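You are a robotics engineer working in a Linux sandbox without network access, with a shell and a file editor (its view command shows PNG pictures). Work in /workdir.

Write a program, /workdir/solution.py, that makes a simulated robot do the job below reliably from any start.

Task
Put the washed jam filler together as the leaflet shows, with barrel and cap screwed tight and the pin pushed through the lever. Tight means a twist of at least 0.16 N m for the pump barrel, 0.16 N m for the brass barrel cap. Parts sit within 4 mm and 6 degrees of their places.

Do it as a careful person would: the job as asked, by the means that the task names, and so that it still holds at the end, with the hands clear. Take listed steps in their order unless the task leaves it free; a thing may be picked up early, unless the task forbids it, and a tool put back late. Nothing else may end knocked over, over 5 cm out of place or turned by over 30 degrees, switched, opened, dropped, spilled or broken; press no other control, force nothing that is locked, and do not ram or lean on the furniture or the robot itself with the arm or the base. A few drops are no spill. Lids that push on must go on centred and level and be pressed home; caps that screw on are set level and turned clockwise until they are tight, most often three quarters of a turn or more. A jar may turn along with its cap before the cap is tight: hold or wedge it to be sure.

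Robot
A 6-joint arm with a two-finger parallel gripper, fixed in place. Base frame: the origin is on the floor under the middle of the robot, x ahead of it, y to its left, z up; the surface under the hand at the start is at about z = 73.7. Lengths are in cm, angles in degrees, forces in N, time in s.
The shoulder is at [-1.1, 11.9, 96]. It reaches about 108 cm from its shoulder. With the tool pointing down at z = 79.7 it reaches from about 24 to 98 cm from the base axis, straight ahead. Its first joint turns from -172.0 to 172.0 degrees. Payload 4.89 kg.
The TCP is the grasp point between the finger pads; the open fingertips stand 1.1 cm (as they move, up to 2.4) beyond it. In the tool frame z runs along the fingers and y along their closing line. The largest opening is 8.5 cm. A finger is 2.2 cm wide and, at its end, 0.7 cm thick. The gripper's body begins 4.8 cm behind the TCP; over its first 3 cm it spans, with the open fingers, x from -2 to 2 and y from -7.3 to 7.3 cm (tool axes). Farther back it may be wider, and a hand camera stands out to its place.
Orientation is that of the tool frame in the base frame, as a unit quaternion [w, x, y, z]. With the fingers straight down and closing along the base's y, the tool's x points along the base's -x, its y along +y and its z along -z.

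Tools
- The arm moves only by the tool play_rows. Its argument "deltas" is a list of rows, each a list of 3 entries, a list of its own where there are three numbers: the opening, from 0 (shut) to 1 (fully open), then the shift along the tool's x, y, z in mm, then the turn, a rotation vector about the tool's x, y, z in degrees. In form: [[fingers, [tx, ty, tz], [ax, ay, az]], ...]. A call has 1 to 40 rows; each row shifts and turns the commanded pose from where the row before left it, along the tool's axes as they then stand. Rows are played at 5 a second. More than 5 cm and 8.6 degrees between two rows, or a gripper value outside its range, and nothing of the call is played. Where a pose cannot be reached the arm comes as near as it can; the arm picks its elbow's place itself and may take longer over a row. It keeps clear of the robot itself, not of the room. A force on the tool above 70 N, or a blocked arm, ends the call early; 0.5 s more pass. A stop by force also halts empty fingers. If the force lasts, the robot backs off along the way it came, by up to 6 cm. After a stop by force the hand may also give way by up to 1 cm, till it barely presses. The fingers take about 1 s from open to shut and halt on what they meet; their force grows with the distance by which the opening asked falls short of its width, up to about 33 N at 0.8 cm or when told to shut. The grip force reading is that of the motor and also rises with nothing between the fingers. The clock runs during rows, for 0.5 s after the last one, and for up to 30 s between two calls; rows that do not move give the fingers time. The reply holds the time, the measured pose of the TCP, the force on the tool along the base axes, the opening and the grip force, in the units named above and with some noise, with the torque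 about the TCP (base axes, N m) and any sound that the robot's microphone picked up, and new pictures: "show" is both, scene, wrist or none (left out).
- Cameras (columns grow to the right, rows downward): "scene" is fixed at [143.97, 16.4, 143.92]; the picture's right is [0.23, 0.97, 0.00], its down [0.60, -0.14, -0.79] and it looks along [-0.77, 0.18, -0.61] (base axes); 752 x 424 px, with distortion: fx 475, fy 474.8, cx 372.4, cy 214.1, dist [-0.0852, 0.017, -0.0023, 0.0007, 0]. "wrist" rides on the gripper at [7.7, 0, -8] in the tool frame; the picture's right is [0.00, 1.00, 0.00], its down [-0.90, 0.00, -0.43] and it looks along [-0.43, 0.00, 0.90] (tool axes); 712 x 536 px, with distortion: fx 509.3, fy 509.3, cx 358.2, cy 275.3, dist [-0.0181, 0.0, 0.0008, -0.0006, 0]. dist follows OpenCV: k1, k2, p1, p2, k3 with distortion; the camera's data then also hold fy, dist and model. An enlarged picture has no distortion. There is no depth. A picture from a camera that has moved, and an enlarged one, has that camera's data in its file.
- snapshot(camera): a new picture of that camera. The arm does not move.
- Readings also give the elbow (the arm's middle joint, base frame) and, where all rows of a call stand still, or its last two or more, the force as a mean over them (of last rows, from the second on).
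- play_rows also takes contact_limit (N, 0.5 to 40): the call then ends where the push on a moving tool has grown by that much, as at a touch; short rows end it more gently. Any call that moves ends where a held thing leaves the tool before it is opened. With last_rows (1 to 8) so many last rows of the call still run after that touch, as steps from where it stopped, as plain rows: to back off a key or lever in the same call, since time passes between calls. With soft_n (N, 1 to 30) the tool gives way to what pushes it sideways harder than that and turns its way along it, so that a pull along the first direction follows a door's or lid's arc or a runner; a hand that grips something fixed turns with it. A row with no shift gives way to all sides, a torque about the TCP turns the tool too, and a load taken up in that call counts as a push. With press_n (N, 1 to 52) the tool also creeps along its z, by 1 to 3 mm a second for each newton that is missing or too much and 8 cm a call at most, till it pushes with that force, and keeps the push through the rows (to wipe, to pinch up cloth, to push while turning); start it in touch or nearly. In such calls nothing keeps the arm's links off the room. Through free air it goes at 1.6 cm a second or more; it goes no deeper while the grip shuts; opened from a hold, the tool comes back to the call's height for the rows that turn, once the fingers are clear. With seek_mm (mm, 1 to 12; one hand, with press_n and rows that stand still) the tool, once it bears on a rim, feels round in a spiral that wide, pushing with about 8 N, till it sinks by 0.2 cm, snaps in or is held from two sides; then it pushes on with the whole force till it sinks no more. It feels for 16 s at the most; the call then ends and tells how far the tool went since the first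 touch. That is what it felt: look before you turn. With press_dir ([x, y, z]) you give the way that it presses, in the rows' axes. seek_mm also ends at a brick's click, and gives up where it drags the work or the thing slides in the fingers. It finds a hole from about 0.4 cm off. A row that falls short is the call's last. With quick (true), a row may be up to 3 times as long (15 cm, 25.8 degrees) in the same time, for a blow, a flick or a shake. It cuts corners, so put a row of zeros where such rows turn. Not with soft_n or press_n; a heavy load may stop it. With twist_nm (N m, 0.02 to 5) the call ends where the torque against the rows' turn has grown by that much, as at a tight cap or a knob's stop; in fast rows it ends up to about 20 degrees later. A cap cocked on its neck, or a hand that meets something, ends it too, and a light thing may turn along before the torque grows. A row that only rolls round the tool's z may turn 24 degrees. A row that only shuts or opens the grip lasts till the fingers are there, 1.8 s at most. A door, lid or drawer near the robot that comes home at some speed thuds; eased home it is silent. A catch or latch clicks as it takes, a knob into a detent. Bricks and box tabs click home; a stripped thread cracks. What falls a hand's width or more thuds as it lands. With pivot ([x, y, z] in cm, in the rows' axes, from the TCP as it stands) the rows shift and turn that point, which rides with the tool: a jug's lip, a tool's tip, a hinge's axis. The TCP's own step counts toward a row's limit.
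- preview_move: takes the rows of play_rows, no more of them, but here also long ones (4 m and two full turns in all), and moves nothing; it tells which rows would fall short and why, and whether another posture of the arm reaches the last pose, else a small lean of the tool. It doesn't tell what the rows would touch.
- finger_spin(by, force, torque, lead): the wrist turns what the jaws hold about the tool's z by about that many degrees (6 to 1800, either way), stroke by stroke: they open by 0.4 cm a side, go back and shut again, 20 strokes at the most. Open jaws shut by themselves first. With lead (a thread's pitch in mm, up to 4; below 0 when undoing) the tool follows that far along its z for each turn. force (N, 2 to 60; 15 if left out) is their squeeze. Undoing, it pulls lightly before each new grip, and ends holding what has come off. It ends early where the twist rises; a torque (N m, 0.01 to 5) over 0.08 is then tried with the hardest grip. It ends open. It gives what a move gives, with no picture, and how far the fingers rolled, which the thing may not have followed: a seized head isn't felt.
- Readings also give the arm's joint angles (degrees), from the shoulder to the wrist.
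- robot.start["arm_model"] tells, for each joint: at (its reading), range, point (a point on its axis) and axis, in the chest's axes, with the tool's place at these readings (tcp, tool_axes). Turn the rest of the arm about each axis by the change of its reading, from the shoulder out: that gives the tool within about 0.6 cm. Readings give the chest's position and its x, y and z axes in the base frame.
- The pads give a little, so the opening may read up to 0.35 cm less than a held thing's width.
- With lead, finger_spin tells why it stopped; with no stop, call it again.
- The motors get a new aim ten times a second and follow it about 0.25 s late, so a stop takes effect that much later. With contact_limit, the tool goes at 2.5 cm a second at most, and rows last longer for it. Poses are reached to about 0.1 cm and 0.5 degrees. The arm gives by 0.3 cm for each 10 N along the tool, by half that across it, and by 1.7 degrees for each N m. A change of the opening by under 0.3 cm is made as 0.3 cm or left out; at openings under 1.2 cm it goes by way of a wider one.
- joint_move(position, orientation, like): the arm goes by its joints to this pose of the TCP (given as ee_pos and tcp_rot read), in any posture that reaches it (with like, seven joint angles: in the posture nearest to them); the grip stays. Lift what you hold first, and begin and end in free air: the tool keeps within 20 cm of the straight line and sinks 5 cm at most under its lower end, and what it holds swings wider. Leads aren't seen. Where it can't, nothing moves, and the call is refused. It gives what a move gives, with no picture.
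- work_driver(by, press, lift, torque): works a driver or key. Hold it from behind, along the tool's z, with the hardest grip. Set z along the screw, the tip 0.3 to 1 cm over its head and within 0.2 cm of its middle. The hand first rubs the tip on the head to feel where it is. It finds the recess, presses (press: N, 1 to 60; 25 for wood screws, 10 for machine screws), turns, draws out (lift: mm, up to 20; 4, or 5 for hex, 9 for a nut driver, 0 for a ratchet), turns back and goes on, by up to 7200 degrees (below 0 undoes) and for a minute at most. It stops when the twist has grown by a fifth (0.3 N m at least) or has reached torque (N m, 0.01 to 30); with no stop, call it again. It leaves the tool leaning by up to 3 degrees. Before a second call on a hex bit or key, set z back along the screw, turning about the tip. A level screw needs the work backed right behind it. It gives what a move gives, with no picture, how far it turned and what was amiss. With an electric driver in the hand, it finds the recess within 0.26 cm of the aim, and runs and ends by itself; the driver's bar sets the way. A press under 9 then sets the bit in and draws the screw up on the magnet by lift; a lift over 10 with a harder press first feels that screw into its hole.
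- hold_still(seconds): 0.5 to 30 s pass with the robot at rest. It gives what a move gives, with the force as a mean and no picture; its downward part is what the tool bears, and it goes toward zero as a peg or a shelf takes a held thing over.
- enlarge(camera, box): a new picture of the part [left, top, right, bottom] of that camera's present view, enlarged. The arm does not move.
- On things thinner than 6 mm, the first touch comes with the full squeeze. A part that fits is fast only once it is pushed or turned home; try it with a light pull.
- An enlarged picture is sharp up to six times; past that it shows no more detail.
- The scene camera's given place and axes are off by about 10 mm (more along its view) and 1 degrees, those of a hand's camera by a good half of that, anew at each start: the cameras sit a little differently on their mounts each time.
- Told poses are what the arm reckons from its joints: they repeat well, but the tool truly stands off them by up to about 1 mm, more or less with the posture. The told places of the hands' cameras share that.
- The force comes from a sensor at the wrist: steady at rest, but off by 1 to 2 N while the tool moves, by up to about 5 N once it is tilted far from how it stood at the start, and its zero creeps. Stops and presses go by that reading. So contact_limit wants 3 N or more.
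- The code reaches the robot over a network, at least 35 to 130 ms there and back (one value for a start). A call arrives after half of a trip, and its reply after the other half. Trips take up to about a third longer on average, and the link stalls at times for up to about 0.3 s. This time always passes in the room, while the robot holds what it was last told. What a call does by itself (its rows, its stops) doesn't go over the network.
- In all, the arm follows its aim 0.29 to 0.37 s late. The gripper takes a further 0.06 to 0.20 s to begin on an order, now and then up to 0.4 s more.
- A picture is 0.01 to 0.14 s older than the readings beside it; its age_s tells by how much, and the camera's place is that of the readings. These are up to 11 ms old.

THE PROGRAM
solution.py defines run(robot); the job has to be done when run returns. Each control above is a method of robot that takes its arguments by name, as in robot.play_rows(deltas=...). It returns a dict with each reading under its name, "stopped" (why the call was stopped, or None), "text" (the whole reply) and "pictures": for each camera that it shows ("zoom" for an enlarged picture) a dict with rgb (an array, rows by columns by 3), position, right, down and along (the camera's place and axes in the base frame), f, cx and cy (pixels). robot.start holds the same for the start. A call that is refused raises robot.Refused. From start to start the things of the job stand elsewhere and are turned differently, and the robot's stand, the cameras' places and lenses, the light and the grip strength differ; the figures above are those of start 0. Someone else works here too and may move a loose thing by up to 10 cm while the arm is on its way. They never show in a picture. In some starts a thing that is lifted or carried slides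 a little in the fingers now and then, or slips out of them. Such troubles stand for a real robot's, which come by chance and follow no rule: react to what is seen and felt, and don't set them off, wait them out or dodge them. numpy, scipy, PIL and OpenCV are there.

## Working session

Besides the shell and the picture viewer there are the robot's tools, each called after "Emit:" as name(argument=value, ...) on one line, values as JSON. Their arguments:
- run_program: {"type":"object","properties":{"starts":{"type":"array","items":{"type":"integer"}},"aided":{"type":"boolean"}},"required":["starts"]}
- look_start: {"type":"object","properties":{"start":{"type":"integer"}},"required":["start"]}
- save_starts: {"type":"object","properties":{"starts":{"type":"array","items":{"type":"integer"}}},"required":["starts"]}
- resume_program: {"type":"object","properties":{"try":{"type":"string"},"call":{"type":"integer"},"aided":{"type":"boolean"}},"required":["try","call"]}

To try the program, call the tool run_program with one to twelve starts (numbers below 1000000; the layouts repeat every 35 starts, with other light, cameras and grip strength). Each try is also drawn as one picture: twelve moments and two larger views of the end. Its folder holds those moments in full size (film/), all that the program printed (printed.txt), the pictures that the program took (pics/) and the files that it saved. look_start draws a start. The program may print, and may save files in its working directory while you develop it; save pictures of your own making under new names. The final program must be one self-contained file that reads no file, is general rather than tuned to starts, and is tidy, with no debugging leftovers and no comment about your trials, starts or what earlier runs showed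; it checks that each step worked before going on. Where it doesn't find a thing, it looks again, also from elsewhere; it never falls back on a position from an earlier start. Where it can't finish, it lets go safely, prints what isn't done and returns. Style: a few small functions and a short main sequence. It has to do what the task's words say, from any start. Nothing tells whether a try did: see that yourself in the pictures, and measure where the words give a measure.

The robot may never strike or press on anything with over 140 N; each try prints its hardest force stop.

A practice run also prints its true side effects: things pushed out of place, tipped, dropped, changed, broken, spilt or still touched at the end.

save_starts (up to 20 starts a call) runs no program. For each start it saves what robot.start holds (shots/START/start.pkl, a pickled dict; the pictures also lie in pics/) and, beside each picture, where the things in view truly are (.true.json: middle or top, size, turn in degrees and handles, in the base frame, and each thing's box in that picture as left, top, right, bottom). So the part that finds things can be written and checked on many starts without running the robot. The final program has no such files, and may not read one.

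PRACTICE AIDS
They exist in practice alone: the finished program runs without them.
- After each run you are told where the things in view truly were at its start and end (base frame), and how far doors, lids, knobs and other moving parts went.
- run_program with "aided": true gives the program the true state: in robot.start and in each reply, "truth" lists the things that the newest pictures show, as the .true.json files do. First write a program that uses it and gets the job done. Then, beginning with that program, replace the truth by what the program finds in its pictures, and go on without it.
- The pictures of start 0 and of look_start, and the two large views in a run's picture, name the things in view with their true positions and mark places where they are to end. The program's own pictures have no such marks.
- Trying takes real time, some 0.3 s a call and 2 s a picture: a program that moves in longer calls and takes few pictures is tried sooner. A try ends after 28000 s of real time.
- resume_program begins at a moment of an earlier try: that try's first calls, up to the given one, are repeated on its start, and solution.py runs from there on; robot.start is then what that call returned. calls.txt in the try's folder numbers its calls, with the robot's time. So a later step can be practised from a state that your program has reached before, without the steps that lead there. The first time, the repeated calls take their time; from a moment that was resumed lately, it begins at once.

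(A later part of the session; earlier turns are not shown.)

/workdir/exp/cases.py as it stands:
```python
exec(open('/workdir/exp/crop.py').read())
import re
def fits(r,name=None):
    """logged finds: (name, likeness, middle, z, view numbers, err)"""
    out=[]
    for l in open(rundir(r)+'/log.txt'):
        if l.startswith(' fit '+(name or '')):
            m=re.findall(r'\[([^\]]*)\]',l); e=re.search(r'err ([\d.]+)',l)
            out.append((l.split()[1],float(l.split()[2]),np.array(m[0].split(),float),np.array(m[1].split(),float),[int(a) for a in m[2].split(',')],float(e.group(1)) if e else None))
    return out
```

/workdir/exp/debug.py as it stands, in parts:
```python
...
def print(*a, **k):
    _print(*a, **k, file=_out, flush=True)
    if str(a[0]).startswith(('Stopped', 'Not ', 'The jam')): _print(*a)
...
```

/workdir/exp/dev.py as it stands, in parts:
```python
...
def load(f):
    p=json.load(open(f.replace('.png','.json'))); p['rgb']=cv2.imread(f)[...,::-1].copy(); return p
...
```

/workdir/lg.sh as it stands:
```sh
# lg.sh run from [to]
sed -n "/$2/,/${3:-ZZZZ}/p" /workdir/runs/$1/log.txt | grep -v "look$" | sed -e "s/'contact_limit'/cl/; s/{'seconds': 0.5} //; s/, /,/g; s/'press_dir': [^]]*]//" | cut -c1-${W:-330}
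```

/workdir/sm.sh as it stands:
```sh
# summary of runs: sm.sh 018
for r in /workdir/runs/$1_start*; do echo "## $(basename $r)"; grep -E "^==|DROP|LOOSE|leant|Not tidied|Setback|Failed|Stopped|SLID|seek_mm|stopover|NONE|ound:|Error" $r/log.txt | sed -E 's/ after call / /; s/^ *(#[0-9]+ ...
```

View /workdir/v/a.png

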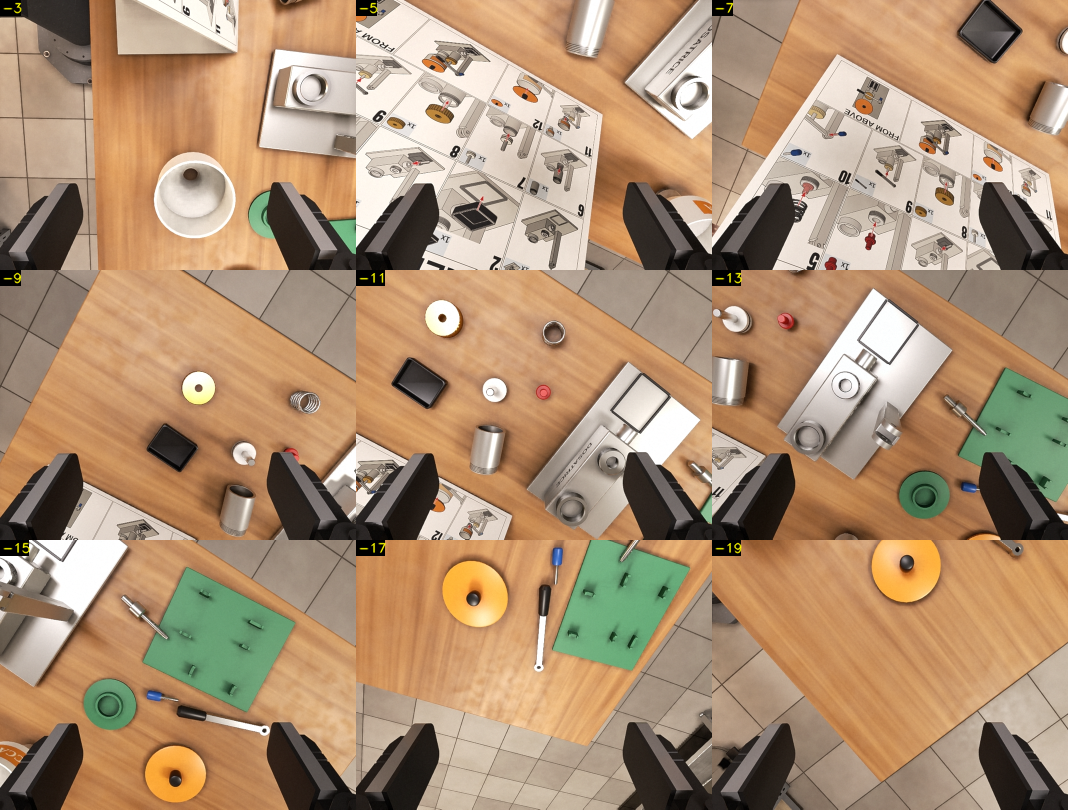

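Emit:
run_program(starts=[394,391,368,468,471,97,132,400])

```text
start 394: the program ran to its end; ended at 1292 s after 535 calls; force stops 0; side effects: none; picture: runs/033_start394/film.png
truly, at the start (base frame, cm): jam filler base middle [21.5, 77.7, 82.3], turned 178.0 degrees; black drip pan middle [-18.9, 81.4, 74.0], turned 70.0 degrees; filling nozzle middle [38.4, 83.6, 74.9], turned 118.0 degrees; red valve middle [6.9, 84.2, 74.7], turned 88.0 degrees; pump spring middle [-2.0, 86.4, 74.9], turned -85.0 degrees; white piston middle [4.2, 66.2, 76.0], turned -115.0 degrees; pump lever middle [50.3, 79.5, 74.1], turned -167.0 degrees; pivot pin middle [48.0, 84.5, 74.5], turned 82.0 degrees; jam hopper middle [37.3, 69.1, 79.6], turned -179.0 degrees; orange hopper lid middle [56.7, 61.1, 74.8], turned -121.0 degrees; pump barrel middle [5.2, 77.0, 75.6], turned 120.0 degrees; brass barrel cap middle [-4.9, 73.3, 74.0], turned 119.0 degrees; jam filler leaflet middle [-8.8, 49.2, 86.4], turned -179.0 degrees; green hopper stand middle [37.3, 69.1, 73.8], turned -179.0 degrees
truly, at the end (base frame, cm): jam filler base middle [21.5, 77.7, 82.3], turned 178.0 degrees; black drip pan middle [19.9, 87.5, 75.2], turned -2.0 degrees; filling nozzle middle [19.9, 85.8, 77.6], turned 179.0 degrees; white piston middle [19.6, 77.5, 86.8], turned -124.0 degrees; pump lever middle [19.7, 77.4, 90.2], turned 178.0 degrees; pivot pin middle [27.1, 78.0, 90.2], turned 178.0 degrees; jam hopper middle [19.2, 67.9, 85.1], turned -164.0 degrees; orange hopper lid middle [19.1, 67.8, 92.1], turned -89.0 degrees; pump barrel middle [19.5, 77.5, 82.7], turned -1.0 degrees; brass barrel cap middle [19.5, 77.5, 86.0], turned 100.0 degrees
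The jam filler is put together.

start 391: the program ran to its end; ended at 1272 s after 508 calls; force stops 0; side effects: none; picture: runs/033_start391/film.png
truly, at the start (base frame, cm): jam filler base middle [62.1, 36.5, 83.0], turned 131.0 degrees; black drip pan middle [39.9, 45.1, 74.7], turned 41.0 degrees; filling nozzle middle [84.9, 10.1, 75.6], turned 151.0 degrees; red valve middle [61.5, 51.3, 75.4], turned 112.0 degrees; pump spring middle [47.0, 65.5, 75.6], turned 62.0 degrees; white piston middle [52.6, 55.7, 76.7], turned 114.0 degrees; pump lever middle [74.6, 29.2, 74.8], turned -131.0 degrees; pivot pin middle [87.0, 33.1, 74.6], turned -134.0 degrees; jam hopper middle [48.3, 16.9, 79.8], turned -107.0 degrees; orange hopper lid middle [59.9, -0.7, 75.5], turned -72.0 degrees; pump barrel middle [33.6, 63.4, 76.3], turned 93.0 degrees; brass barrel cap middle [50.5, 42.6, 74.7], turned -138.0 degrees; jam filler leaflet middle [22.6, 38.1, 87.1], turned 136.0 degrees; green hopper stand middle [65.1, 15.8, 74.5], turned 131.0 degrees
truly, at the end (base frame, cm): jam filler base middle [62.1, 36.5, 83.0], turned 131.0 degrees; black drip pan middle [68.1, 44.5, 75.9], turned 132.0 degrees; filling nozzle middle [66.7, 43.4, 78.3], turned 133.0 degrees; white piston middle [60.5, 37.8, 87.5], turned 99.0 degrees; pump lever middle [60.7, 37.7, 90.9], turned 131.0 degrees; pivot pin middle [66.1, 32.7, 90.9], turned 131.0 degrees; jam hopper middle [53.3, 31.5, 85.9], turned -105.0 degrees; orange hopper lid middle [53.2, 31.5, 92.8], turned -34.0 degrees; pump barrel middle [60.5, 37.8, 83.4], turned -40.0 degrees; brass barrel cap middle [60.5, 37.8, 86.7], turned -99.0 degrees; green hopper stand middle [65.1, 15.8,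 74.5], turned 131.0 degrees; green drying rack middle [83.8, 20.3, 75.2], turned 131.0 degrees
The jam filler is put together.

start 368: the program ran to its end; ended at 1239 s after 522 calls; force stops 0; side effects: none; picture: runs/033_start368/film.png
truly, at the start (base frame, cm): jam filler base middle [31.6, 65.6, 83.1], turned 173.0 degrees; black drip pan middle [-2.3, 60.2, 74.8], turned 84.0 degrees; filling nozzle middle [48.6, 70.2, 75.1], turned 77.0 degrees; red valve middle [15.9, 69.1, 75.5], turned -133.0 degrees; pump spring middle [12.6, 77.8, 75.7], turned 44.0 degrees; white piston middle [8.9, 65.4, 76.8], turned -47.0 degrees; pump lever middle [68.5, 61.7, 74.7], turned -164.0 degrees; pivot pin middle [57.4, 60.1, 74.7], turned -71.0 degrees; jam hopper middle [42.6, 39.5, 79.9], turned 142.0 degrees; orange hopper lid middle [66.2, 49.0, 75.6], turned -21.0 degrees; pump barrel middle [12.5, 56.4, 76.4], turned -72.0 degrees; brass barrel cap middle [-3.6, 71.2, 74.8], turned -142.0 degrees; jam filler leaflet middle [1.4, 37.3, 87.2], turned -180.0 degrees
truly, at the end (base frame, cm): jam filler base middle [31.6, 65.6, 83.1], turned 173.0 degrees; black drip pan middle [30.8, 75.6, 76.0], turned -8.0 degrees; filling nozzle middle [30.6, 73.8, 78.3], turned 173.0 degrees; white piston middle [29.5, 65.5, 87.6], turned -62.0 degrees; pump lever middle [29.8, 65.6, 91.0], turned 172.0 degrees; pivot pin middle [37.1, 65.5, 91.0], turned 174.0 degrees; jam hopper middle [28.4, 56.1, 86.0], turned 167.0 degrees; orange hopper lid middle [28.4, 56.0, 92.9], turned 6.0 degrees; pump barrel middle [29.5, 65.5, 83.5], turned 168.0 degrees; brass barrel cap middle [29.5, 65.5, 86.8], turned -166.0 degrees; green hopper stand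 middle [50.2, 54.3, 74.6], turned -154.0 degrees; green drying rack middle [60.9, 72.6, 75.3], turned -176.0 degrees
The jam filler is put together.

start 468: the program ran to its end; ended at 1926 s after 811 calls; force stops 0; side effects: none; picture: runs/033_start468/film.png
truly, at the start (base frame, cm): jam filler base middle [69.2, 33.6, 84.0], turned 133.0 degrees; black drip pan middle [57.6, 53.6, 75.8], turned -144.0 degrees; filling nozzle middle [75.2, 16.7, 76.0], turned 3.0 degrees; red valve middle [80.7, 47.7, 76.5], turned -2.0 degrees; pump spring middle [57.1, 44.7, 76.7], turned 52.0 degrees; white piston middle [55.3, 63.9, 77.7], turned 62.0 degrees; pump lever middle [102.7, 15.3, 76.1], turned -5.0 degrees; pivot pin middle [95.1, 4.0, 75.6], turned 86.0 degrees; jam hopper middle [66.4, -0.8, 80.9], turned -121.0 degrees; orange hopper lid middle [85.9, -4.2, 76.5], turned -149.0 degrees; pump barrel middle [41.0, 65.2, 77.3], turned 10.0 degrees; brass barrel cap middle [51.2, 38.1, 75.7], turned 134.0 degrees; jam filler leaflet middle [26.9, 35.2, 88.1], turned 141.0 degrees
truly, at the end (base frame, cm): jam filler base middle [69.2, 33.6, 84.0], turned 133.0 degrees; black drip pan middle [74.9, 41.7, 77.0], turned -47.0 degrees; filling nozzle middle [73.6, 40.5, 79.3], turned 134.0 degrees; pump lever middle [67.7, 34.7, 91.9], turned 133.0 degrees; pivot pin middle [73.3, 29.9, 91.9], turned 133.0 degrees; jam hopper middle [60.6, 28.2, 86.9], turned -94.0 degrees; orange hopper lid middle [85.9, -4.2, 76.5], turned -149.0 degrees; pump barrel middle [67.6, 34.8, 84.4], turned 134.0 degrees; brass barrel cap middle [67.6, 34.8, 87.7], turned 126.0 degrees; green hopper stand middle [72.3, 11.6, 75.6], turned 146.0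 degrees
Stopped: it takes too many moves.
Not fitted: lid.

start 471: the program ran to its end; ended at 856 s after 275 calls; force stops 0; side effects: none; picture: runs/033_start471/film.png
truly, at the start (base frame, cm): jam filler base middle [22.4, 72.6, 82.1], turned -1.0 degrees; black drip pan middle [2.3, 60.8, 73.9], turned -146.0 degrees; filling nozzle middle [46.7, 91.1, 74.1], turned -97.0 degrees; red valve middle [35.5, 79.9, 74.6], turned -176.0 degrees; pump spring middle [19.9, 93.5, 74.8], turned 124.0 degrees; white piston middle [-1.2, 70.3, 75.8], turned -72.0 degrees; pump lever middle [60.0, 75.0, 74.3], turned -10.0 degrees; pivot pin middle [36.9, 71.9, 73.8], turned -152.0 degrees; jam hopper middle [41.7, 57.3, 79.0], turned 21.0 degrees; orange hopper lid middle [59.6, 56.1, 74.6], turned -119.0 degrees; pump barrel middle [5.1, 90.9, 75.4], turned -150.0 degrees; brass barrel cap middle [1.2, 81.6, 73.8], turned 103.0 degrees; jam filler leaflet middle [-6.9, 45.3, 86.3], turned 179.0 degrees
truly, at the end (base frame, cm): jam filler base middle [22.4, 72.6, 82.1], turned -1.0 degrees; black drip pan middle [24.2, 62.8, 75.1], turned 179.0 degrees; filling nozzle middle [46.7, 91.1, 74.1], turned -97.0 degrees; red valve middle [35.5, 79.9, 74.6], turned -176.0 degrees; pump spring middle [19.9, 93.5, 74.8], turned 124.0 degrees; white piston middle [-1.2, 70.3, 75.8], turned -72.0 degrees; pump lever middle [60.0, 75.0, 74.3], turned -10.0 degrees; pivot pin middle [36.9, 71.9, 73.8], turned -152.0 degrees; jam hopper middle [41.7, 57.3, 79.0], turned 21.0 degrees; orange hopper lid middle [59.6, 56.1, 74.6], turned -119.0 degrees; pump barrel middle [5.1, 90.9, 75.4], turned -150.0 degrees; brass barrel cap middle [1.2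, 81.6, 73.8], turned 103.0 degrees; green hopper stand middle [39.7, 63.4, 73.7], turned -170.0 degrees; green drying rack middle [48.7, 79.6, 74.3], turned -179.0 degrees
Stopped: there is no way to grip the nozzle.
Not fitted: nozzle, valve, spring, barrel, piston, cap, lever, pin, hopper, lid.

start 97: the program ran to its end; ended at 2183 s after 896 calls; force stops 0; side effects: none; picture: runs/033_start97/film.png
truly, at the start (base frame, cm): jam filler base middle [30.6, 81.1, 84.0], turned 179.0 degrees; black drip pan middle [-4.5, 66.1, 75.8], turned 135.0 degrees; filling nozzle middle [49.7, 79.4, 76.6], turned -115.0 degrees; red valve middle [16.0, 64.2, 76.5], turned -114.0 degrees; pump spring middle [27.9, 58.4, 76.7], turned 109.0 degrees; white piston middle [7.2, 76.7, 77.7], turned 33.0 degrees; pump lever middle [56.0, 63.1, 75.9], turned -91.0 degrees; pivot pin middle [70.4, 80.7, 75.7], turned -153.0 degrees; jam hopper middle [46.3, 64.7, 81.4], turned 173.0 degrees; orange hopper lid middle [67.7, 67.7, 76.5], turned -83.0 degrees; pump barrel middle [6.0, 67.7, 77.3], turned -48.0 degrees; brass barrel cap middle [-9.4, 76.7, 75.7], turned 82.0 degrees
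truly, at the end (base frame, cm): jam filler base middle [30.6, 81.1, 84.0], turned 179.0 degrees; black drip pan middle [28.8, 90.8, 77.0], turned -1.0 degrees; filling nozzle middle [28.8, 89.2, 79.3], turned 177.0 degrees; white piston middle [28.6, 80.7, 88.5], turned 20.0 degrees; pump lever middle [28.8, 80.6, 92.0], turned 180.0 degrees; pivot pin middle [71.7, 81.5, 75.7], turned 34.0 degrees; jam hopper middle [46.3, 64.7, 81.4], turned 173.0 degrees; orange hopper lid middle [67.7, 67.7, 76.5], turned -83.0 degrees; pump barrel middle [28.6, 80.8, 84.4], turned 169.0 degrees; brass barrel cap middle [28.6, 80.8, 87.7], turned 62.0 degrees; green hopper stand middle [46.3, 64.7, 75.6], turned 173.0 degrees; green drying rack middle [55.8, 85.8, 76.2], turned -170.0 degrees
Stopped: the fingers missed the pin.
Not fitted: drip pan, pin, hopper, lid.

start 132: the program ran to its end; ended at 1544 s after 577 calls; force stops 0; side effects: none; picture: runs/033_start132/film.png
truly, at the start (base frame, cm): jam filler base middle [30.6, 81.1, 82.7], turned 179.0 degrees; black drip pan middle [-4.5, 66.1, 74.5], turned 135.0 degrees; filling nozzle middle [49.7, 79.4, 75.3], turned -115.0 degrees; red valve middle [16.0, 64.2, 75.2], turned -114.0 degrees; pump spring middle [27.9, 58.4, 75.4], turned 109.0 degrees; white piston middle [7.2, 76.7, 76.4], turned 33.0 degrees; pump lever middle [56.0, 63.1, 74.6], turned -91.0 degrees; pivot pin middle [70.4, 80.7, 74.4], turned -153.0 degrees; jam hopper middle [46.3, 64.7, 80.1], turned 173.0 degrees; orange hopper lid middle [67.7, 67.7, 75.2], turned -83.0 degrees; pump barrel middle [6.0, 67.7, 76.0], turned -48.0 degrees; brass barrel cap middle [-9.4, 76.7, 74.4], turned 82.0 degrees;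 jam filler leaflet middle [0.6, 49.4, 86.9], turned 178.0 degrees
truly, at the end (base frame, cm): jam filler base middle [30.6, 81.1, 82.7], turned 179.0 degrees; black drip pan middle [28.8, 90.8, 75.7], turned -2.0 degrees; filling nozzle middle [28.8, 89.1, 78.0], turned 177.0 degrees; white piston middle [28.6, 80.7, 87.2], turned 25.0 degrees; pump lever middle [28.7, 80.8, 90.7], turned 179.0 degrees; pivot pin middle [70.4, 80.7, 74.4], turned -153.0 degrees; jam hopper middle [46.3, 64.7, 80.1], turned 173.0 degrees; orange hopper lid middle [67.7, 67.7, 75.2], turned -83.0 degrees; pump barrel middle [28.6, 80.8, 83.1], turned -116.0 degrees; brass barrel cap middle [28.6, 80.8, 86.4], turned 46.0 degrees; green hopper stand middle [46.3, 64.7, 74.3], turned 173.0 degrees; green drying rack middle [55.9, 85.8, 74.9], turned -170.0 degrees
Stopped: there is no way to grip the pin.
Not fitted: pin, hopper, lid.

start 400: the program ran to its end; ended at 1097 s after 465 calls; force stops 0; side effects: none; picture: runs/033_start400/film.png
truly, at the start (base frame, cm): jam filler base middle [58.7, 33.6, 83.0], turned 141.0 degrees; black drip pan middle [34.1, 55.3, 74.7], turned -157.0 degrees; filling nozzle middle [88.1, 17.3, 75.5], turned 20.0 degrees; red valve middle [55.2, 60.0, 75.4], turned 131.0 degrees; pump spring middle [37.8, 65.0, 75.6], turned 85.0 degrees; white piston middle [38.9, 45.6, 76.6], turned -110.0 degrees; pump lever middle [64.8, -1.2, 74.8], turned -42.0 degrees; pivot pin middle [75.6, 30.9, 74.6], turned -69.0 degrees; jam hopper middle [64.2, 13.6, 80.3], turned 129.0 degrees; orange hopper lid middle [74.0, 3.0, 75.5], turned 133.0 degrees; pump barrel middle [36.8, 36.8, 76.3], turned -30.0 degrees; brass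 barrel cap middle [47.6, 48.3, 74.7], turned 78.0 degrees; green drying rack middle [85.4, 15.1, 75.1], turned 126.0 degrees; green hopper stand middle [64.2, 13.6, 74.5], turned 129.0 degrees
truly, at the end (base frame, cm): jam filler base middle [58.7, 33.6, 83.0], turned 141.0 degrees; black drip pan middle [63.3, 42.4, 75.9], turned 140.0 degrees; filling nozzle middle [62.3, 41.1, 78.2], turned 140.0 degrees; white piston middle [56.9, 34.6, 87.4], turned -129.0 degrees; pump lever middle [57.1, 34.5, 90.9], turned 140.0 degrees; pivot pin middle [63.3, 30.5, 90.9], turned 141.0 degrees; jam hopper middle [50.9, 27.2, 85.8], turned 148.0 degrees; orange hopper lid middle [50.9, 27.3, 92.8], turned 161.0 degrees; pump barrel middle [56.9, 34.6, 83.4], turned 134.0 degrees; brass barrel cap middle [56.9, 34.6, 86.6], turned 74.0 degrees; green hopper stand middle [64.2, 13.6, 74.5], turned 129.0 degrees; green drying rack middle [85.4, 15.1, 75.1], turned 126.0 degrees
The jam filler is put together.
```

```bash
cd /workdir && ./sm.sh 033 | cut -c1-1500
```

```text
## 033_start132
pan 37|nozzle 62|valve 88|spring 113|barrel 138|2x stopover|the barrel gone.|stopover|piston 276|cap 301|lever 388|pin 414|2x NONE|there is no way to grip the pin.|2x NONE|there is no way to grip the pin.|2x NONE|there is no way to grip the pin.|LOOSE pan|2x NONE|there is no way to grip the pin.|2x NONE|there is no way to grip the pin.|2x NONE|there is no way to grip the pin.|2x NONE|there is no way to grip the pin.|2x NONE|there is no way to grip the pin.|2x NONE|there is no way to grip the pin.|2x NONE|there is no way to grip the pin.|2x NONE|there is no way to grip the pin.|2x NONE|there is no way to grip the pin.|2x NONE|there is no way to grip the pin.|2x NONE|there is no way to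 grip the pin.|2x NONE|there is no way to grip the pin.|2x NONE|there is no way to grip the pin.|Stopped: there is no way to grip the pin.|
## 033_start368
pan 37|#57 SEEK the tool went since the first touch: [-0.08, -0.1, -0.32] stopped in row 8: it sank and bears again, |nozzle 67|valve 93|spring 118|barrel 143|2x stopover|piston 265|cap 290|lever 376|stopover|pin 443|hopper 469|lid 495|
## 033_start391
pan 37|nozzle 62|valve 88|spring 113|barrel 138|stopover|SLID 0.87 [-0.04  0.04  2.36] [-0.2  0.8  0. ] 0.4s|SLIP|piston 273|cap 298|lever 381|the lever gone.|pin 427|hopper 453|lid 481|
## 033_start394
pan 37|nozzle 62|valve 89|spring 114|barrel 139|stopover|SLIP|2x NONE|2x stopover|SLIP|piston 315|cap 340|lever 420|pin 456|hopper 482|lid 508|
## 033_start400
pan 38|nozzle 63|valve 89|spring 114|barrel 139|stopover|piston 249|cap 274|lever 356|pin 383|hopper 412|lid 438|
## 033_start468
pan 37|SLID 0.67 [ 0.36  0.13 -1.19] [-0. -1.  0.] 0.3s|SLID 0.56 [ 0.28 -0.01  0.45] [-0.   1.3  0.2] 0.4s|nozzle 63|valve 92|spring 205|barrel 230|stopover|piston 345|SLID 0.83 [-0.11  0.03 -0.74] [-0.4 -0.3 -0. ] 0.5s|cap 376|lever 463|SLIP|LOOSE lever|pin 577|hopper 605|lid 631|36x NONE|Stopped: it takes too many moves.|
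## 033_start471
pan 37|nozzle 62|2x NONE|there is no way to grip the nozzle.|2x NONE|there is no way to grip the nozzle.|2x NONE|there is no way to grip the nozzle.|2x NONE|there is no way to grip the nozzle.|2x NONE|there is no way to grip the nozzle.|2x NONE|there is no way to grip the nozzle.|2x NONE|there is no way to grip the nozzle.|2x NONE|there is no way to grip the nozzle.|2x NONE|there is no way to grip the nozzle.|2x NONE|there is no way to grip the nozzle.|2x NONE|there is no way to grip the nozzle.|2x NONE|there is no way to grip the nozzle.|2x NONE|there is no way to grip the nozzle.|2x NONE|there is no way to grip the nozzle.|2x NONE|there is no way to grip the nozzle.|2x NONE|there is no way to grip the nozzle.|2x NONE|there is no way to grip the nozzle.|2x NONE|there is no way to grip the nozzle.|Stopped: there is no way to grip the nozzle.|
## 033_start97
pan 37|the drip pan gone.|nozzle 88|valve 114|spring 237|barrel 262|2x stopover|piston 383|cap 414|lever 523|pin 614|the fingers missed the pin.|stopover|the fingers missed the pin.|stopover|15x the fingers missed the pin.|LOOSE pan|Stopped: the fingers missed the pin.|
```

```bash
cd /workdir && W=230 ./lg.sh 033_start468 "== hopper" | grep -v "^  #" | head -50; echo; W=200 ./lg.sh 033_start471 "fit base" | grep -v "^  #" | head -48
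```

```text
== hopper after call 605
 fit hopper 0.89 [66.31 -0.82 80.91] z[ 0. -0.  1.] [607,609]   [] 2s
 plan 0.1s cost 0.0 open 2.4 tilt 0 q[-19.  23. 105. 128.  90.  -3.] cost 0.0 open 2.4 tilt 0 q[ 10.  20.  99. 119.  90.  -3.] [-0.   -5.   11.93] 
 fit hopper 0.77 [66.29 -0.79 80.96] z[ 0.01 -0.    1.  ] [612] True 
 fit hopper 0.69 [66.36 -0.82 80.91] z[ 0.01 -0.    1.  ] [614] True 
   held 0.85 [-0.   -0.04  0.04] [0.1 0.2 0. ] loose 0.69 [ 0.01 -0.04  0.05] [0.1 0.4 0. ] 0.4s
   held 0.90 [ 0.03 -0.05  0.15] [ 0.1 -0.1 -0. ] loose 0.77 [-0.   -0.05  0.21] [ 0.3 -0.2  0. ] 0.4s
   base 0.66 moved [-0.07 -0.14  0.  ]
 review [627,629,631] base 0.74/0.12 hopper 0.92/0.67 hopper 0.92/1.37 hopper 0.92/1.43 hopper 0.92/2.07 hopper 0.91/2.12
== lid after call 631
 fit lid 0.65 [85.9  -4.23 74.98] z[-0. -0. -1.] [633,635]   [0.06,0.02] 1s
 plan 0.0s NONE
 plan 0.0s NONE
 SHOVE [-0.5   0.87  0.  ]
 fit lid 0.56 [86.   -4.17 74.8 ] z[ 0.01 -0.02 -1.  ] [638] True 
 fit lid 0.63 [85.88 -4.23 74.95] z[-0.  0. -1.] [643,645]   [0.03] 1s
 plan 0.0s NONE
 plan 0.0s NONE
 SHOVE [-0.5   0.87  0.  ]
 fit lid 0.58 [86.03 -4.17 74.76] z[ 0.02 -0.02 -1.  ] [648] True 
 fit lid 0.64 [85.9  -4.21 74.97] z[-0.01  0.   -1.  ] [653,655]   [] 1s
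 plan 0.0s NONE
 plan 0.0s NONE
 SHOVE [-0.5   0.87  0.  ]
 fit lid 0.59 [86.01 -4.2  74.78] z[ 0.02 -0.03 -1.  ] [658] True 
 fit lid 0.62 [85.88 -4.21 74.99] z[-0.  0. -1.] [663,665]   [] 1s
 plan 0.0s NONE
 plan 0.0s NONE
 SHOVE [-0.5   0.87  0.  ]
 fit lid 0.58 [86.03 -4.15 74.76] z[ 0.02 -0.03 -1.  ] [668] True 
 fit lid 0.64 [85.92 -4.21 74.93] z[-0.  0. -1.] [673,675]   [0.05] 1s
 plan 0.0s NONE
 plan 0.0s NONE
 SHOVE [-0.5   0.87  0.  ]
 fit lid 0.57 [86.02 -4.19 74.77] z[ 0.02 -0.02 -1.  ] [678] True 
 fit lid 0.64 [85.9  -4.22 74.96] z[-0.01  0.   -1.  ] [683,685]   [] 1s
 plan 0.0s NONE
 plan 0.0s NONE
 SHOVE [-0.5   0.87  0.  ]
 fit lid 0.58 [86.02 -4.19 74.77] z[ 0.02 -0.03 -1.  ] [688] True 
 fit lid 0.65 [85.91 -4.22 74.97] z[-0.01  0.01 -1.  ] [693,695]   [] 1s
 plan 0.0s NONE
 plan 0.0s NONE
 SHOVE [-0.5   0.87  0.  ]
 fit lid 0.57 [86.03 -4.18 74.77] z[ 0.02 -0.03 -1.  ] [698] True 
 fit lid 0.64 [85.87 -4.22 74.97] z[-0.01  0.   -1.  ] [703,705]   [] 1s
 plan 0.0s NONE
 plan 0.0s NONE
 SHOVE [-0.5   0.87  0.  ]
 fit lid 0.56 [86.02 -4.18 74.75] z[ 0.02 -0.02 -1.  ] [708] True 

 fit base 0.73 [22.54 72.61 82.23] z[-0.    0.01  1.  ] [3,5,7,9,11,13,15,17,19,21]   [0.31] 11s
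 fit leaflet 0.73 [-6.81 45.23 86.35] z[-0.01 -0.01  1.  ] [3,5,7,9,11,13,15,17,19,21]   [] 4s
   base 0.82 moved [-0.12  0.17  0.02]
   base 0.78 moved [-1.12  0.17  0.01]
   base 0.75 moved [-0.13 -0.86  0.06]
   base 0.81 moved [0.88 0.17 0.02]
   base 0.81 moved [-0.12  1.17  0.02]
   base 0.83 moved [-0.28  0.03 -0.  ]
   base 0.83 moved [-1.28  0.02 -0.  ]
   base 0.83 moved [-0.28 -0.97 -0.  ]
   base 0.83 moved [ 0.72  0.03 -0.  ]
   base 0.83 moved [-0.28  1.02 -0.  ]
   base 0.76 moved [-0.04 -0.07  0.03]
   base 0.71 moved [-1.03 -0.07  0.04]
   base 0.74 moved [-0.02 -1.08  0.01]
   base 0.76 moved [ 0.96 -0.07  0.04]
   base 0.76 moved [-0.04  0.93  0.03]
   base 0.83 moved [-0.13 -0.13  0.04]
   base 0.83 moved [-1.13 -0.13  0.04]
   base 0.83 moved [-0.13 -1.13  0.04]
   base 0.83 moved [ 0.87 -0.13  0.04]
   base 0.83 moved [-0.13  0.87  0.04]
   base 0.82 moved [-0.1   0.08  0.11]
   base 0.82 moved [-1.1   0.08  0.11]
   base 0.64 moved [-0.09 -0.91  0.11]
   base 0.82 moved [0.9  0.08 0.11]
   base 0.72 moved [-0.09  1.08  0.11]
 camera [0.06 0.26 0.61] [ 0.5  -0.2   0.13] hand [-0.09  0.02 -0.02] base [24.45 72.86 73.09] z[-0.  0.  1.] x[ 1.   -0.02  0.  ] [0.81,0.8,0.73,0.81,0.8]
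 fit rack 0.41 [48.64 78.91 75.72] z[-0.   -0.02  1.  ] [3,5,7,9,11,13,15,17,19,21]   [] 6s
 fit hopper 0.90 [41.65 57.24 78.99] z[0. 0. 1.] [3,5,7,9,11,13,15,17,19,21]   [0.15,0.14] 5s
 fit stand 0.98 [39.63 63.37 73.83] z[-0.    0.01  1.  ] [3,5,7,9,11,13,15,17,19,21]   [0.09,0.09] 3s
 fit lid 0.60 [59.44 55.93 75.42] z[-0.  0.  1.] [3,5,7,9,11,13,15,17,19,21]   [] 2s
 fit cap 0.92 [ 1.14 81.53 74.01] z[0. 0. 1.] [3,5,7,9,11,13,15,17,19,21]   [] 2s
 fit pan 0.87 [ 2.27 60.68 73.88] z[-0. -0.  1.] [3,5,7,9,11,13,15,17,19,21]   [] 4s
 fit valve 0.38 [35.65 79.97 75.94] z[-0. -0.  1.] [3,5,7,9,11,13,15,17,19,21]   [0.08,0.05] 2s
 fit lever 0.56 [65.08 31.46 73.53] z[1.   0.01 0.06] [3,5,7,9,11,13,15,17,19,21]   [0.47,0.35] 5s
 fit pin 0.73 [36.91 71.8  73.9 ] z[-0.47  0.88 -0.02] [3,5,7,9,11,13,15,17,19,21]   [0.21] 3s
 fit piston 0.83 [-1.2  70.18 76.25] z[-0. -0.  1.] [3,5,7,9,11,13,15,17,19,21]   [0.24] 3s
 fit barrel 0.49 [ 5.16 90.67 76.18] z[-0.87 -0.49 -0.  ] [3,5,7,9,11,13,15,17,19,21]   [] 2s
 fit nozzle 0.50 [58.37 75.26 74.64] z[ 0.98 -0.18  0.04] [3,5,7,9,11,13,15,17,19,21]   [0.41] 3s
 fit spring 0.53 [19.79 93.01 76.21] z[ 0. -0.  1.] [3,5,7,9,11,13,15,17,19,21]   [0.19,0.09] 1s
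== pan after call 37
 fit pan 0.82 [ 2.29 60.71 73.94] z[-0.  0.  1.] [39,41]   [] 1s
 plan 0.1s cost 0.3 open 7.6 tilt 0 q[ 81.  36. 105. 141.  90. -44.] cost 0.8 open 7.6 tilt 0 q[ 62.  39.  97. 136.  90. -27.] [-0.   -0.    2.49] 
 fit pan 0.78 [ 2.2  60.73 74.02] z[0.08 0.09 0.99] [44] True 
 fit pan 0.74 [ 2.21 60.81 73.92] z[0.01 0.01 1.  ] [46] True 
   held 0.81 [-0.08 -0.   -0.02] [-0. -0.  0.] loose 0.68 [-0.1  -0.   -0.01] [0.  0.1 0. ] 0.4s
   held 0.74 [-0.05 -0.03  0.04] [-0. -0. -0.] loose 0.65 [-0.02 -0.03  0.07] [0.  0.9 0. ] 0.3s
```

```bash
cd /workdir && python3 - <<'E'
import pickle,glob
for f in sorted(glob.glob('runs/033*/log.pkl')):
    e=pickle.load(open(f,'rb'))[-1]['bodies']; print(f,'table',e['table'][:3,3].round(2),'base z',e['base'][2,3].round(2))
E
W=220 ./lg.sh 033_start132 "== pin" | grep -v "^  #" | head -24; grep review runs/033_start97/log.txt | tail -4
```

```text
runs/033_start132/log.pkl table [30.83 68.14 73.7 ] base z 73.74
runs/033_start368/log.pkl table [32.82 53.92 73.7 ] base z 74.1
runs/033_start391/log.pkl table [53.4  29.23 73.7 ] base z 73.84
runs/033_start394/log.pkl table [19.32 68.14 73.7 ] base z 73.3
runs/033_start400/log.pkl table [53.48 25.48 73.7 ] base z 73.97
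runs/033_start468/log.pkl table [60.25 27.1  73.7 ] base z 74.99
runs/033_start471/log.pkl table [22.45 62.87 73.7 ] base z 73.09
runs/033_start97/log.pkl table [32.06 68.57 73.7 ] base z 75.01
== pin after call 414
 fit pin 0.68 [70.47 80.69 74.41] z[-0.47  0.88  0.02] [416,418]   [0.18,0.13] 1s
 plan 2.8s NONE
 plan 2.5s NONE
 SHOVE None
Setback: there is no way to grip the pin.
 fit pin 0.70 [70.47 80.71 74.36] z[-0.49  0.87  0.05] [420,422]   [0.17] 1s
 review [424,426,428] base 0.81/0.14 lever 0.87/0.66 lever 0.88/1.35 lever 0.53/0.48 lever 0.63/0.84 lever 0.53/0.24
 plan 2.7s NONE
 plan 2.5s NONE
 SHOVE None
Setback: there is no way to grip the pin.
 fit pin 0.70 [70.46 80.67 74.44] z[-0.47  0.88  0.01] [430,432]   [0.17,0.16] 1s
 review [434,436,438] base 0.79/0.07 lever 0.87/0.66 lever 0.76/1.18 lever 0.65/1.00 lever 0.61/0.81 lever 0.50/0.60
 plan 2.6s NONE
 plan 2.4s NONE
 SHOVE None
Setback: there is no way to grip the pin.
 fit pin 0.73 [70.44 80.66 74.39] z[-0.47  0.88  0.03] [440,442]   [] 1s
 review [444,446,448] base 0.85/0.04 lever 0.84/0.67 lever 0.84/1.36 lever 0.51/0.22 lever 0.58/0.76 lever 0.51/0.50 LOOSE pan
 fit pan 0.69 [28.68 90.8  75.76] z[-0.  0.  1.] [450,452]   [0.17,0.05] 4s
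 fit pin 0.65 [70.43 80.72 74.41] z[-0.46  0.89  0.  ] [454,456]   [] 1s
 plan 2.8s NONE
 plan 2.7s NONE
 review [843, 845, 847] base 0.77/0.05 lever 0.83/0.72 lever 0.72/1.14 lever 0.52/0.20 lever 0.61/0.84 lever 0.51/0.55
 review [859, 861, 863] base 0.74/0.05 lever 0.74/0.76 lever 0.64/1.01 lever 0.49/0.30 lever 0.47/0.69 lever 0.45/0.34
 review [875, 877, 879] base 0.76/0.06 lever 0.80/0.74 lever 0.59/0.59 lever 0.52/0.78 lever 0.52/0.39 lever 0.43/0.25
 review [891, 893, 895] base 0.77/0.08 lever 0.81/0.72 lever 0.83/1.39 lever 0.49/0.46 lever 0.54/0.47 lever 0.48/0.30 LOOSE pan
```

```bash
cd /workdir && W=220 ./lg.sh 033_start471 "== nozzle" | grep -v "^  #" | head -14; echo; W=220 ./lg.sh 033_start468 "== lever" "== pin" | cut -c1-200 | head -60
```

```text
== nozzle after call 62
 fit nozzle 0.47 [58.18 75.27 74.82] z[ 0.99 -0.17  0.03] [64,66]   [0.34,0.32] 1s
 fit nozzle 0.46 [58.22 75.34 74.64] z[ 0.99 -0.15 -0.01] [68,70,72]   [0.4] 2s
 fit nozzle 0.23 [39.21 90.28 76.4 ] z[ 1.   -0.06  0.03] [74,76,78]   [np.float64(0.13)] 2s
 fit nozzle 0.24 [23.09 71.93 79.93] z[0.26 0.72 0.64] [80,82,84] sifted  [np.float64(0.16),np.float64(0.15)] 7s
 fit nozzle 0.40 [44.4  89.21 76.01] z[-1.    0.05  0.06] [86,88]   [np.float64(0.22)] 1s
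 fit nozzle 0.36 [58.08 75.83 76.19] z[-0.97  0.03 -0.23] [90,92,94]   [np.float64(0.21),np.float64(0.19)] 2s
 fit nozzle 0.66 [46.64 91.06 74.2 ] z[-0.99  0.12  0.  ] [96,98]   [np.float64(0.18)] 1s
 fit nozzle 0.66 [46.65 91.11 74.18] z[-0.99  0.12 -0.  ] [100,102,104]   [np.float64(0.21),np.float64(0.2)] 2s
 plan 5.1s NONE
 plan 4.8s NONE
 SHOVE None
Setback: there is no way to grip the nozzle.
 fit nozzle 0.64 [46.66 91.13 74.16] z[-0.99  0.12 -0.  ] [106,108]   [np.float64(0.23),np.float64(0.13)] 1s

== lever after call 463
  #464 t1145 play15  p[97.51,9.78,92.09] F[0.1,0.7,0.0] M[-0.13,0.01,-0.03] g8.48/0.0 
  #466 t1149 play12  p[95.85,21.49,90.89] F[-1.9,0.3,1.3] M[0.01,-0.22,0.08] g8.48/0.1 
 fit lever 0.81 [102.65  15.18  76.14] z[ 1.   -0.07 -0.03] [465,467]   [] 3s
 plan 0.3s cost 1.4 open 3.0 tilt 14 q[ -1.  71.  34. 118.  83.   5.] cost 1.5 open 3.0 tilt 14 q[  12.   36.   71.  100.   78. -122.] [-1.99  0.    4.1 ] 
  #468 t1154 play3  p[95.87,21.47,90.87] F[-1.93,0.44,1.26] M[0.01,-0.22,0.08] g3.01/0.2 
  #469 t1156 play7  p[98.3,14.56,83.08] F[-0.4,0.4,0.1] M[-0.08,-0.06,-0.03] g3.01/0.0 
 fit lever 0.90 [102.81  15.23  76.06] z[ 1.   -0.08 -0.02] [470] True 
  #471 t1160 play12 {cl: 5} p[99.4,15.15,78.16] F[0.0,0.1,0.9] M[-0.06,0.0,-0.01] g3.01/0.1 
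 fit lever 0.82 [102.8   15.23  76.15] z[ 1.   -0.07 -0.02] [472] True 
  #473 t1162 play3  p[99.4,15.14,78.16] F[-0.15,0.16,0.75] M[-0.03,-0.02,-0.01] g0.99/41.4 
  #474 t1164 play8 {cl: 15} p[99.39,15.13,81.16] F[0.6,0.5,-1.8] M[-0.07,0.08,-0.03] g0.99/42.0 
   held 0.95 [-0.1  -0.03 -0.06] [ 0.  -0.   0.2] loose 0.82 [-0.12 -0.03 -0.08] [0.  0.4 0.2] 0.4s
  #476 t1167 play30  p[97.31,17.37,85.77] F[0.6,0.2,-0.2] M[-0.04,0.06,-0.01] g0.0/33.6 stopped in row 5: the held thing left the tool; the commanded pose is now the measured one
Setback: a move ended early (stopped in row 5: the held thing left the tool; the commanded pose is now the measured one).
  #477 t1168 hold0 {'seconds': 1} p[97.31,17.38,85.77] F[0.87,0.58,-0.24] M[-0.08,0.09,-0.01] g0.0/33.8 
  #478 t1170 play3  p[97.31,17.38,85.77] F[0.91,0.61,-0.21] M[-0.09,0.08,-0.01] g1.47/0.0 
  #479 t1172 play6  p[87.94,18.04,101.63] F[-0.5,0.6,-0.1] M[-0.1,-0.09,-0.01] g1.47/0.1 
  #480 t1174 play3  p[87.95,18.03,101.63] F[-0.44,0.68,-0.21] M[-0.1,-0.06,-0.01] g8.51/0.0 
  #482 t1177 play10  p[89.27,-1.4,94.02] F[1.5,1.4,-0.5] M[-0.19,0.16,-0.01] g8.51/0.0 
  #484 t1182 play18  p[83.3,32.54,94.14] F[-1.9,0.5,1.4] M[0.02,-0.15,0.08] g8.51/0.1 
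 fit lever 0.61 [102.7   17.42  75.91] z[ 1.   -0.06 -0.01] [481,483,485]   [] 4s
  #486 t1189 play10  p[62.76,44.47,111.05] F[-0.4,-0.1,0.1] M[0.04,-0.08,-0.01] g8.51/0.0 
  #488 t1193 play15  p[59.56,25.36,110.96] F[0.7,0.6,0.3] M[-0.1,0.09,-0.03] g8.51/0.2 
  #490 t1197 play15  p[78.84,25.31,110.98] F[0.1,-0.3,-0.3] M[0.02,0.01,-0.01] g8.51/0.0 
 fit lever 0.17 [48.54 30.51 82.55] z[ 0.51  0.8  -0.31] [487,489,491] sifted  [np.float64(0.16),np.float64(0.13)] 17s
  #492 t1217 play12  p[98.68,10.47,90.94] F[0.4,0.3,-0.1] M[-0.09,0.03,-0.01] g8.51/0.0 
  #494 t1221 play14  p[95.2,20.08,90.88] F[-0.5,0.8,0.9] M[-0.09,-0.03,0.0] g8.51/0.1 
 fit lever 0.48 [102.24  17.42  76.04] z[-0.99  0.11 -0.06] [493,495]   [] 3s
  #496 t1225 play2  p[94.69,20.16,91.07] F[-0.8,0.6,0.2] M[-0.07,-0.11,-0.02] g8.51/0.1 
  #498 t1229 play12  p[98.27,10.51,91.04] F[0.6,1.1,0.0] M[-0.18,0.09,-0.02] g8.51/0.0 
  #500 t1230 play5  p[93.14,9.87,88.28] F[1.1,1.0,-0.1] M[-0.16,0.12,-0.04] g8.51/0.1 
 fit lever 0.52 [103.07  17.88  75.46] z[ 1.   -0.09  0.03] [497,499,501]   [] 4s
  #502 t1238 play14  p[57.26,29.2,111.01] F[0.0,0.3,-0.1] M[-0.04,-0.01,-0.01] g8.51/0.0 
  #504 t1242 play15  p[66.97,45.98,111.06] F[-1.4,-0.3,-0.2] M[0.03,-0.22,0.02] g8.51/0.2 
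  #506 t1249 play28  p[75.45,22.57,111.06] F[-0.3,0.2,-0.1] M[-0.04,-0.03,-0.01] g8.51/0.0 
 review [503,505,507] base 0.80/0.12 cap 0.85/0.55 cap 0.85/1.24 cap 0.39/0.22 cap 0.20/0.18 cap 0.38/0.47
 plan 0.3s cost 1.7 open 3.0 tilt 30 q[  3.  70.  45. 145.  90.   9.] cost 1.7 open 3.0 tilt 28 q[   9.   39.   68.   90.   67. -127.] [-2.03  0.    5.7 ] 
  #508 t1257 play3  p[75.45,22.58,111.06] F[-0.05,0.1,0.12] M[-0.05,-0.02,0.0] g2.96/0.0 
  #509 t1262 play19  p[98.74,17.81,81.74] F[-1.4,1.1,1.2] M[-0.15,-0.09,-0.08] g2.96/0.0 
 fit lever 0.61 [102.46  17.46  75.96] z[ 1.   -0.06  0.02] [510] True 
  #511 t1265 play11 {cl: 5} p[101.18,17.88,77.57] F[-0.9,1.3,2.2] M[-0.17,-0.06,-0.08] g3.01/0.1 stopped in row 11: the force on the tool changed by as much as was asked; the commanded pose now lies o
 fit lever 0.39 [102.88  17.59  75.66] z[ 0.99 -0.09  0.05] [512] True 
  #513 t1267 play3  p[101.18,17.88,77.58] F[-1.23,0.95,1.45] M[-0.14,-0.19,-0.08] g1.2/42.0 
  #514 t1269 play8 {cl: 15} p[101.21,17.88,80.58] F[-1.0,1.3,-1.1] M[-0.15,-0.12,-0.12] g1.2/42.0 
   held 0.63 [-0.18  0.04 -0.16] [ 0.3 -0.7  0.2] loose 0.58 [ 0.99 -0.03 -1.51] [0.3 1.6 0.4] 0.4s
  #516 t1278 play34  p[68.88,33.48,97.45] F[1.3,-0.2,-1.5] M[0.0,0.15,0.05] g1.2/41.8 
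   held 0.67 [0.06 0.07 0.1 ] [-0.   0.7 -0. ] loose 0.53 [0.8  0.1  0.22] [-0.3  7.6 -0.4] 0.4s
   base 0.78 moved [ 0.05 -0.04  0.02]
  #518 t1280 play3 {cl: 5} p[69.0,33.36,96.79] F[1.0,-0.3,-1.7] M[0.01,0.13,0.0] g1.2/42.3 
  #519 t1283 play19 {cl: 3} p[69.05,33.38,95.37] F[0.8,-0.4,-0.5] M[-0.02,0.1,0.0] g1.2/42.3 stopped in row 12: the force on the tool changed by as much as was asked; the commanded pose now lies on th
  #520 t1284 play8 {cl: 5} p[69.02,33.4,95.22] F[1.0,0.2,-2.1] M[-0.02,0.16,0.02] g1.2/41.6 stopped in row 4: the force on the tool changed by as much as was asked; the commanded pose now lies on the 
  #521 t1286 play6  p[69.03,33.39,97.67] F[1.3,-0.5,-2.4] M[0.06,0.2,0.0] g1.2/41.5 
  #522 t1287 play2  p[69.03,33.41,97.5] F[1.0,-0.7,-2.4] M[0.1,0.16,-0.03] g1.2/41.9 
   held 0.63 [-0.04 -0.02  0.  ] [0.  0.1 0.3] loose 0.55 [ 0.85  0.01 -0.02] [-0.4  8.4 -0.3] 0.4s
   base 0.78 moved [ 0.04 -0.01  0.02]
  #524 t1289 play3 {cl: 5} p[68.9,33.32,96.82] F[0.7,-0.7,-1.3] M[0.05,0.07,-0.02] g1.2/41.2 
  #525 t1293 play19 {cl: 3} p[68.93,33.35,95.08] F[1.2,0.0,-1.5] M[-0.03,0.16,0.04] g1.2/42.0 stopped in row 15: the force on the tool changed by as much as was asked; the commanded pose now lies on t
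  #526 t1294 play7 {cl: 5} p[68.95,33.34,95.04] F[0.9,-0.1,-2.6] M[0.01,0.16,0.03] g1.2/42.4 stopped in row 3: the force on the tool changed by as much as was asked; the commanded pose now lies on the
  #527 t1296 play7  p[68.98,33.37,97.53] F[0.9,-0.3,-2.5] M[0.05,0.15,-0.02] g1.2/41.9 
```

```bash
cd /workdir && cat exp/w27.py; cat exp/why.py; cat p1.sh; python3 exp/ins.py lever 033
```

```text
exec(open('/workdir/exp/why.py').read())
exec(open('/workdir/exp/cases.py').read())
V,E=replay('023_start27')
def d(m): return m and (round(m.cost,1),round(m.taking.cost,1),m.taking.grip.width,[k for k,g in enumerate(pin.grips) if g is m.taking.grip],round(m.taking.grip.cost,2),round(angle(m.taking.tool[:3,2],-Z)),round(90-angle(m.taking.tool[:3,1],Z)),joints_for(m.taking.tool))
for n in (456,460,470,480,490,500,519):
    B=bench_of('023_start27',E[n],V)
    for p in E[n]['mounted']: B.join(globals()[p])
    B.bodies[pin].T=pin.levelled(B.bodies[pin].T); t=time.time(); print(n,B.bodies[pin].middle,d(plan_move(B,pin)),round(time.time()-t))
__name__='x'
exec(open('/workdir/exp/p1.py').read())
def why(B,part,st,n=4,ks=None):
    res=[]; names={id(b):t.name for t,b in B.bodies.items()}
    for k,o in st.options.items():
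        if ks and k not in ks: continue
        for e,tool in o:
            g=part.grips[k]; r=[]; op=max(g.width+.7,1.5)
            for nm,P,w in (('shut',tool,g.width),('at',tool,op),('lift',shift(st.lift)@tool,g.width),('lift2',shift(st.lift/2)@tool,g.width),('back',tool@shift(0,0,-5),op),('back2',tool@shift(0,0,-2),op)):
                qq=joints_for(P)
                for b in B.obstacles(part)+[Body(part.shape,st.T)]*(nm=='at'): r.append((-9 if qq is None else round(float(min(B.gaps(qq,w,[b]))),2),nm,names.get(id(b),'self/ped')))
            res.append((min(r),round(angle(tool[:3,2],-Z)),k,round(e,1),joints_for(tool).round()))
    res.sort(key=lambda r:-r[0][0]); print(part.name,len(res))
    for r in res[:n]: print('    ',*r)
export OMP_NUM_THREADS=1 OPENBLAS_NUM_THREADS=1; (python3 exp/p1.py 0 1 2 3 4 5 6 7 8 9 > /tmp/a.txt 2>&1 &  python3 exp/p1.py 10 11 12 13 14 15 16 17 18 19 > /tmp/b.txt 2>&1; wait); cat /tmp/a.txt /tmp/b.txt
033_start132 tilt 28 [-2.03  0.    9.7 ] 36.9 -0.03/0N -0.02/4N
033_start368 tilt 0 [-2.04  0.    6.2 ] 27.8 !1.95/2N
033_start368 tilt 0 [-2.04  0.    6.2 ] 27.8 !2.09/2N
033_start368 tilt 0 [-2.04  0.    6.2 ] 27.6 -0.00/2N -0.00/5N
033_start391 tilt 0 [-2.04  0.    6.2 ] 41.0 !0.24/1N !0.24/2N
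033_start394 tilt 0 [-2.04  0.    7.8 ] 31.5 !1.93/1N
033_start394 tilt 0 [-2.04  0.    7.8 ] 31.6 !1.99/1N
033_start394 tilt 0 [-2.04  0.    7.8 ] 31.4 0.13/0N !-0.04/1N
033_start400 tilt 0 [-2.04  0.    6.2 ] 20.7 0.11/1N -0.03/3N
033_start468 tilt 28 [-2.03  0.    5.7 ] 41.6 !1.18/1N !1.03/1N
033_start468 tilt 28 [-2.03  0.    5.7 ] 42.4 !0.86/1N !0.82/1N
033_start468 tilt 28 [-2.03  0.    5.7 ] 41.6 !1.10/1N !0.31/2N
033_start468 tilt 14 [-1.99  0.    5.7 ] 42.4 !1.40/2N
033_start468 tilt 14 [-1.99  0.    5.7 ] 41.9 !1.42/1N
033_start468 tilt 14 [-1.99  0.    5.7 ] 41.5 -0.10/0N -0.21/1N
033_start97 tilt 14 [-1.99  0.    8.3 ] 26.0 !1.88/2N
033_start97 tilt 14 [-1.99  0.    8.3 ] 25.8 !1.83/0N
033_start97 tilt 14 [-1.99  0.    8.3 ] 25.5 !1.77/2N
033_start97 tilt 14 [-1.99  0.    8.3 ] 25.4 !1.80/2N
033_start97 tilt 14 [-1.99  0.    8.3 ] 25.8 !1.87/1N
033_start97 tilt 14 [-1.99  0.    8.3 ] 25.9 !1.73/1N
033_start97 tilt 14 [-1.99  0.    8.3 ] 25.7 !1.71/1N
033_start97 tilt 14 [-1.99  0.    8.3 ] 26.5 !1.64/0N
033_start97 tilt 14 [-1.99  0.    8.3 ] 25.7 !1.56/1N
033_start97 tilt 14 [-1.99  0.    8.3 ] 25.3 !1.54/1N
033_start97 tilt 14 [-1.99  0.    8.3 ] 25.5 !1.45/1N
033_start97 tilt 14 [-1.99  0.    8.3 ] 25.6 !1.48/2N
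033_start97 tilt 14 [-1.99  0.    8.3 ] 26.1 !1.38/2N
033_start97 tilt 14 [-1.99  0.    8.3 ] 25.7 0.02/1N -0.23/1N
```

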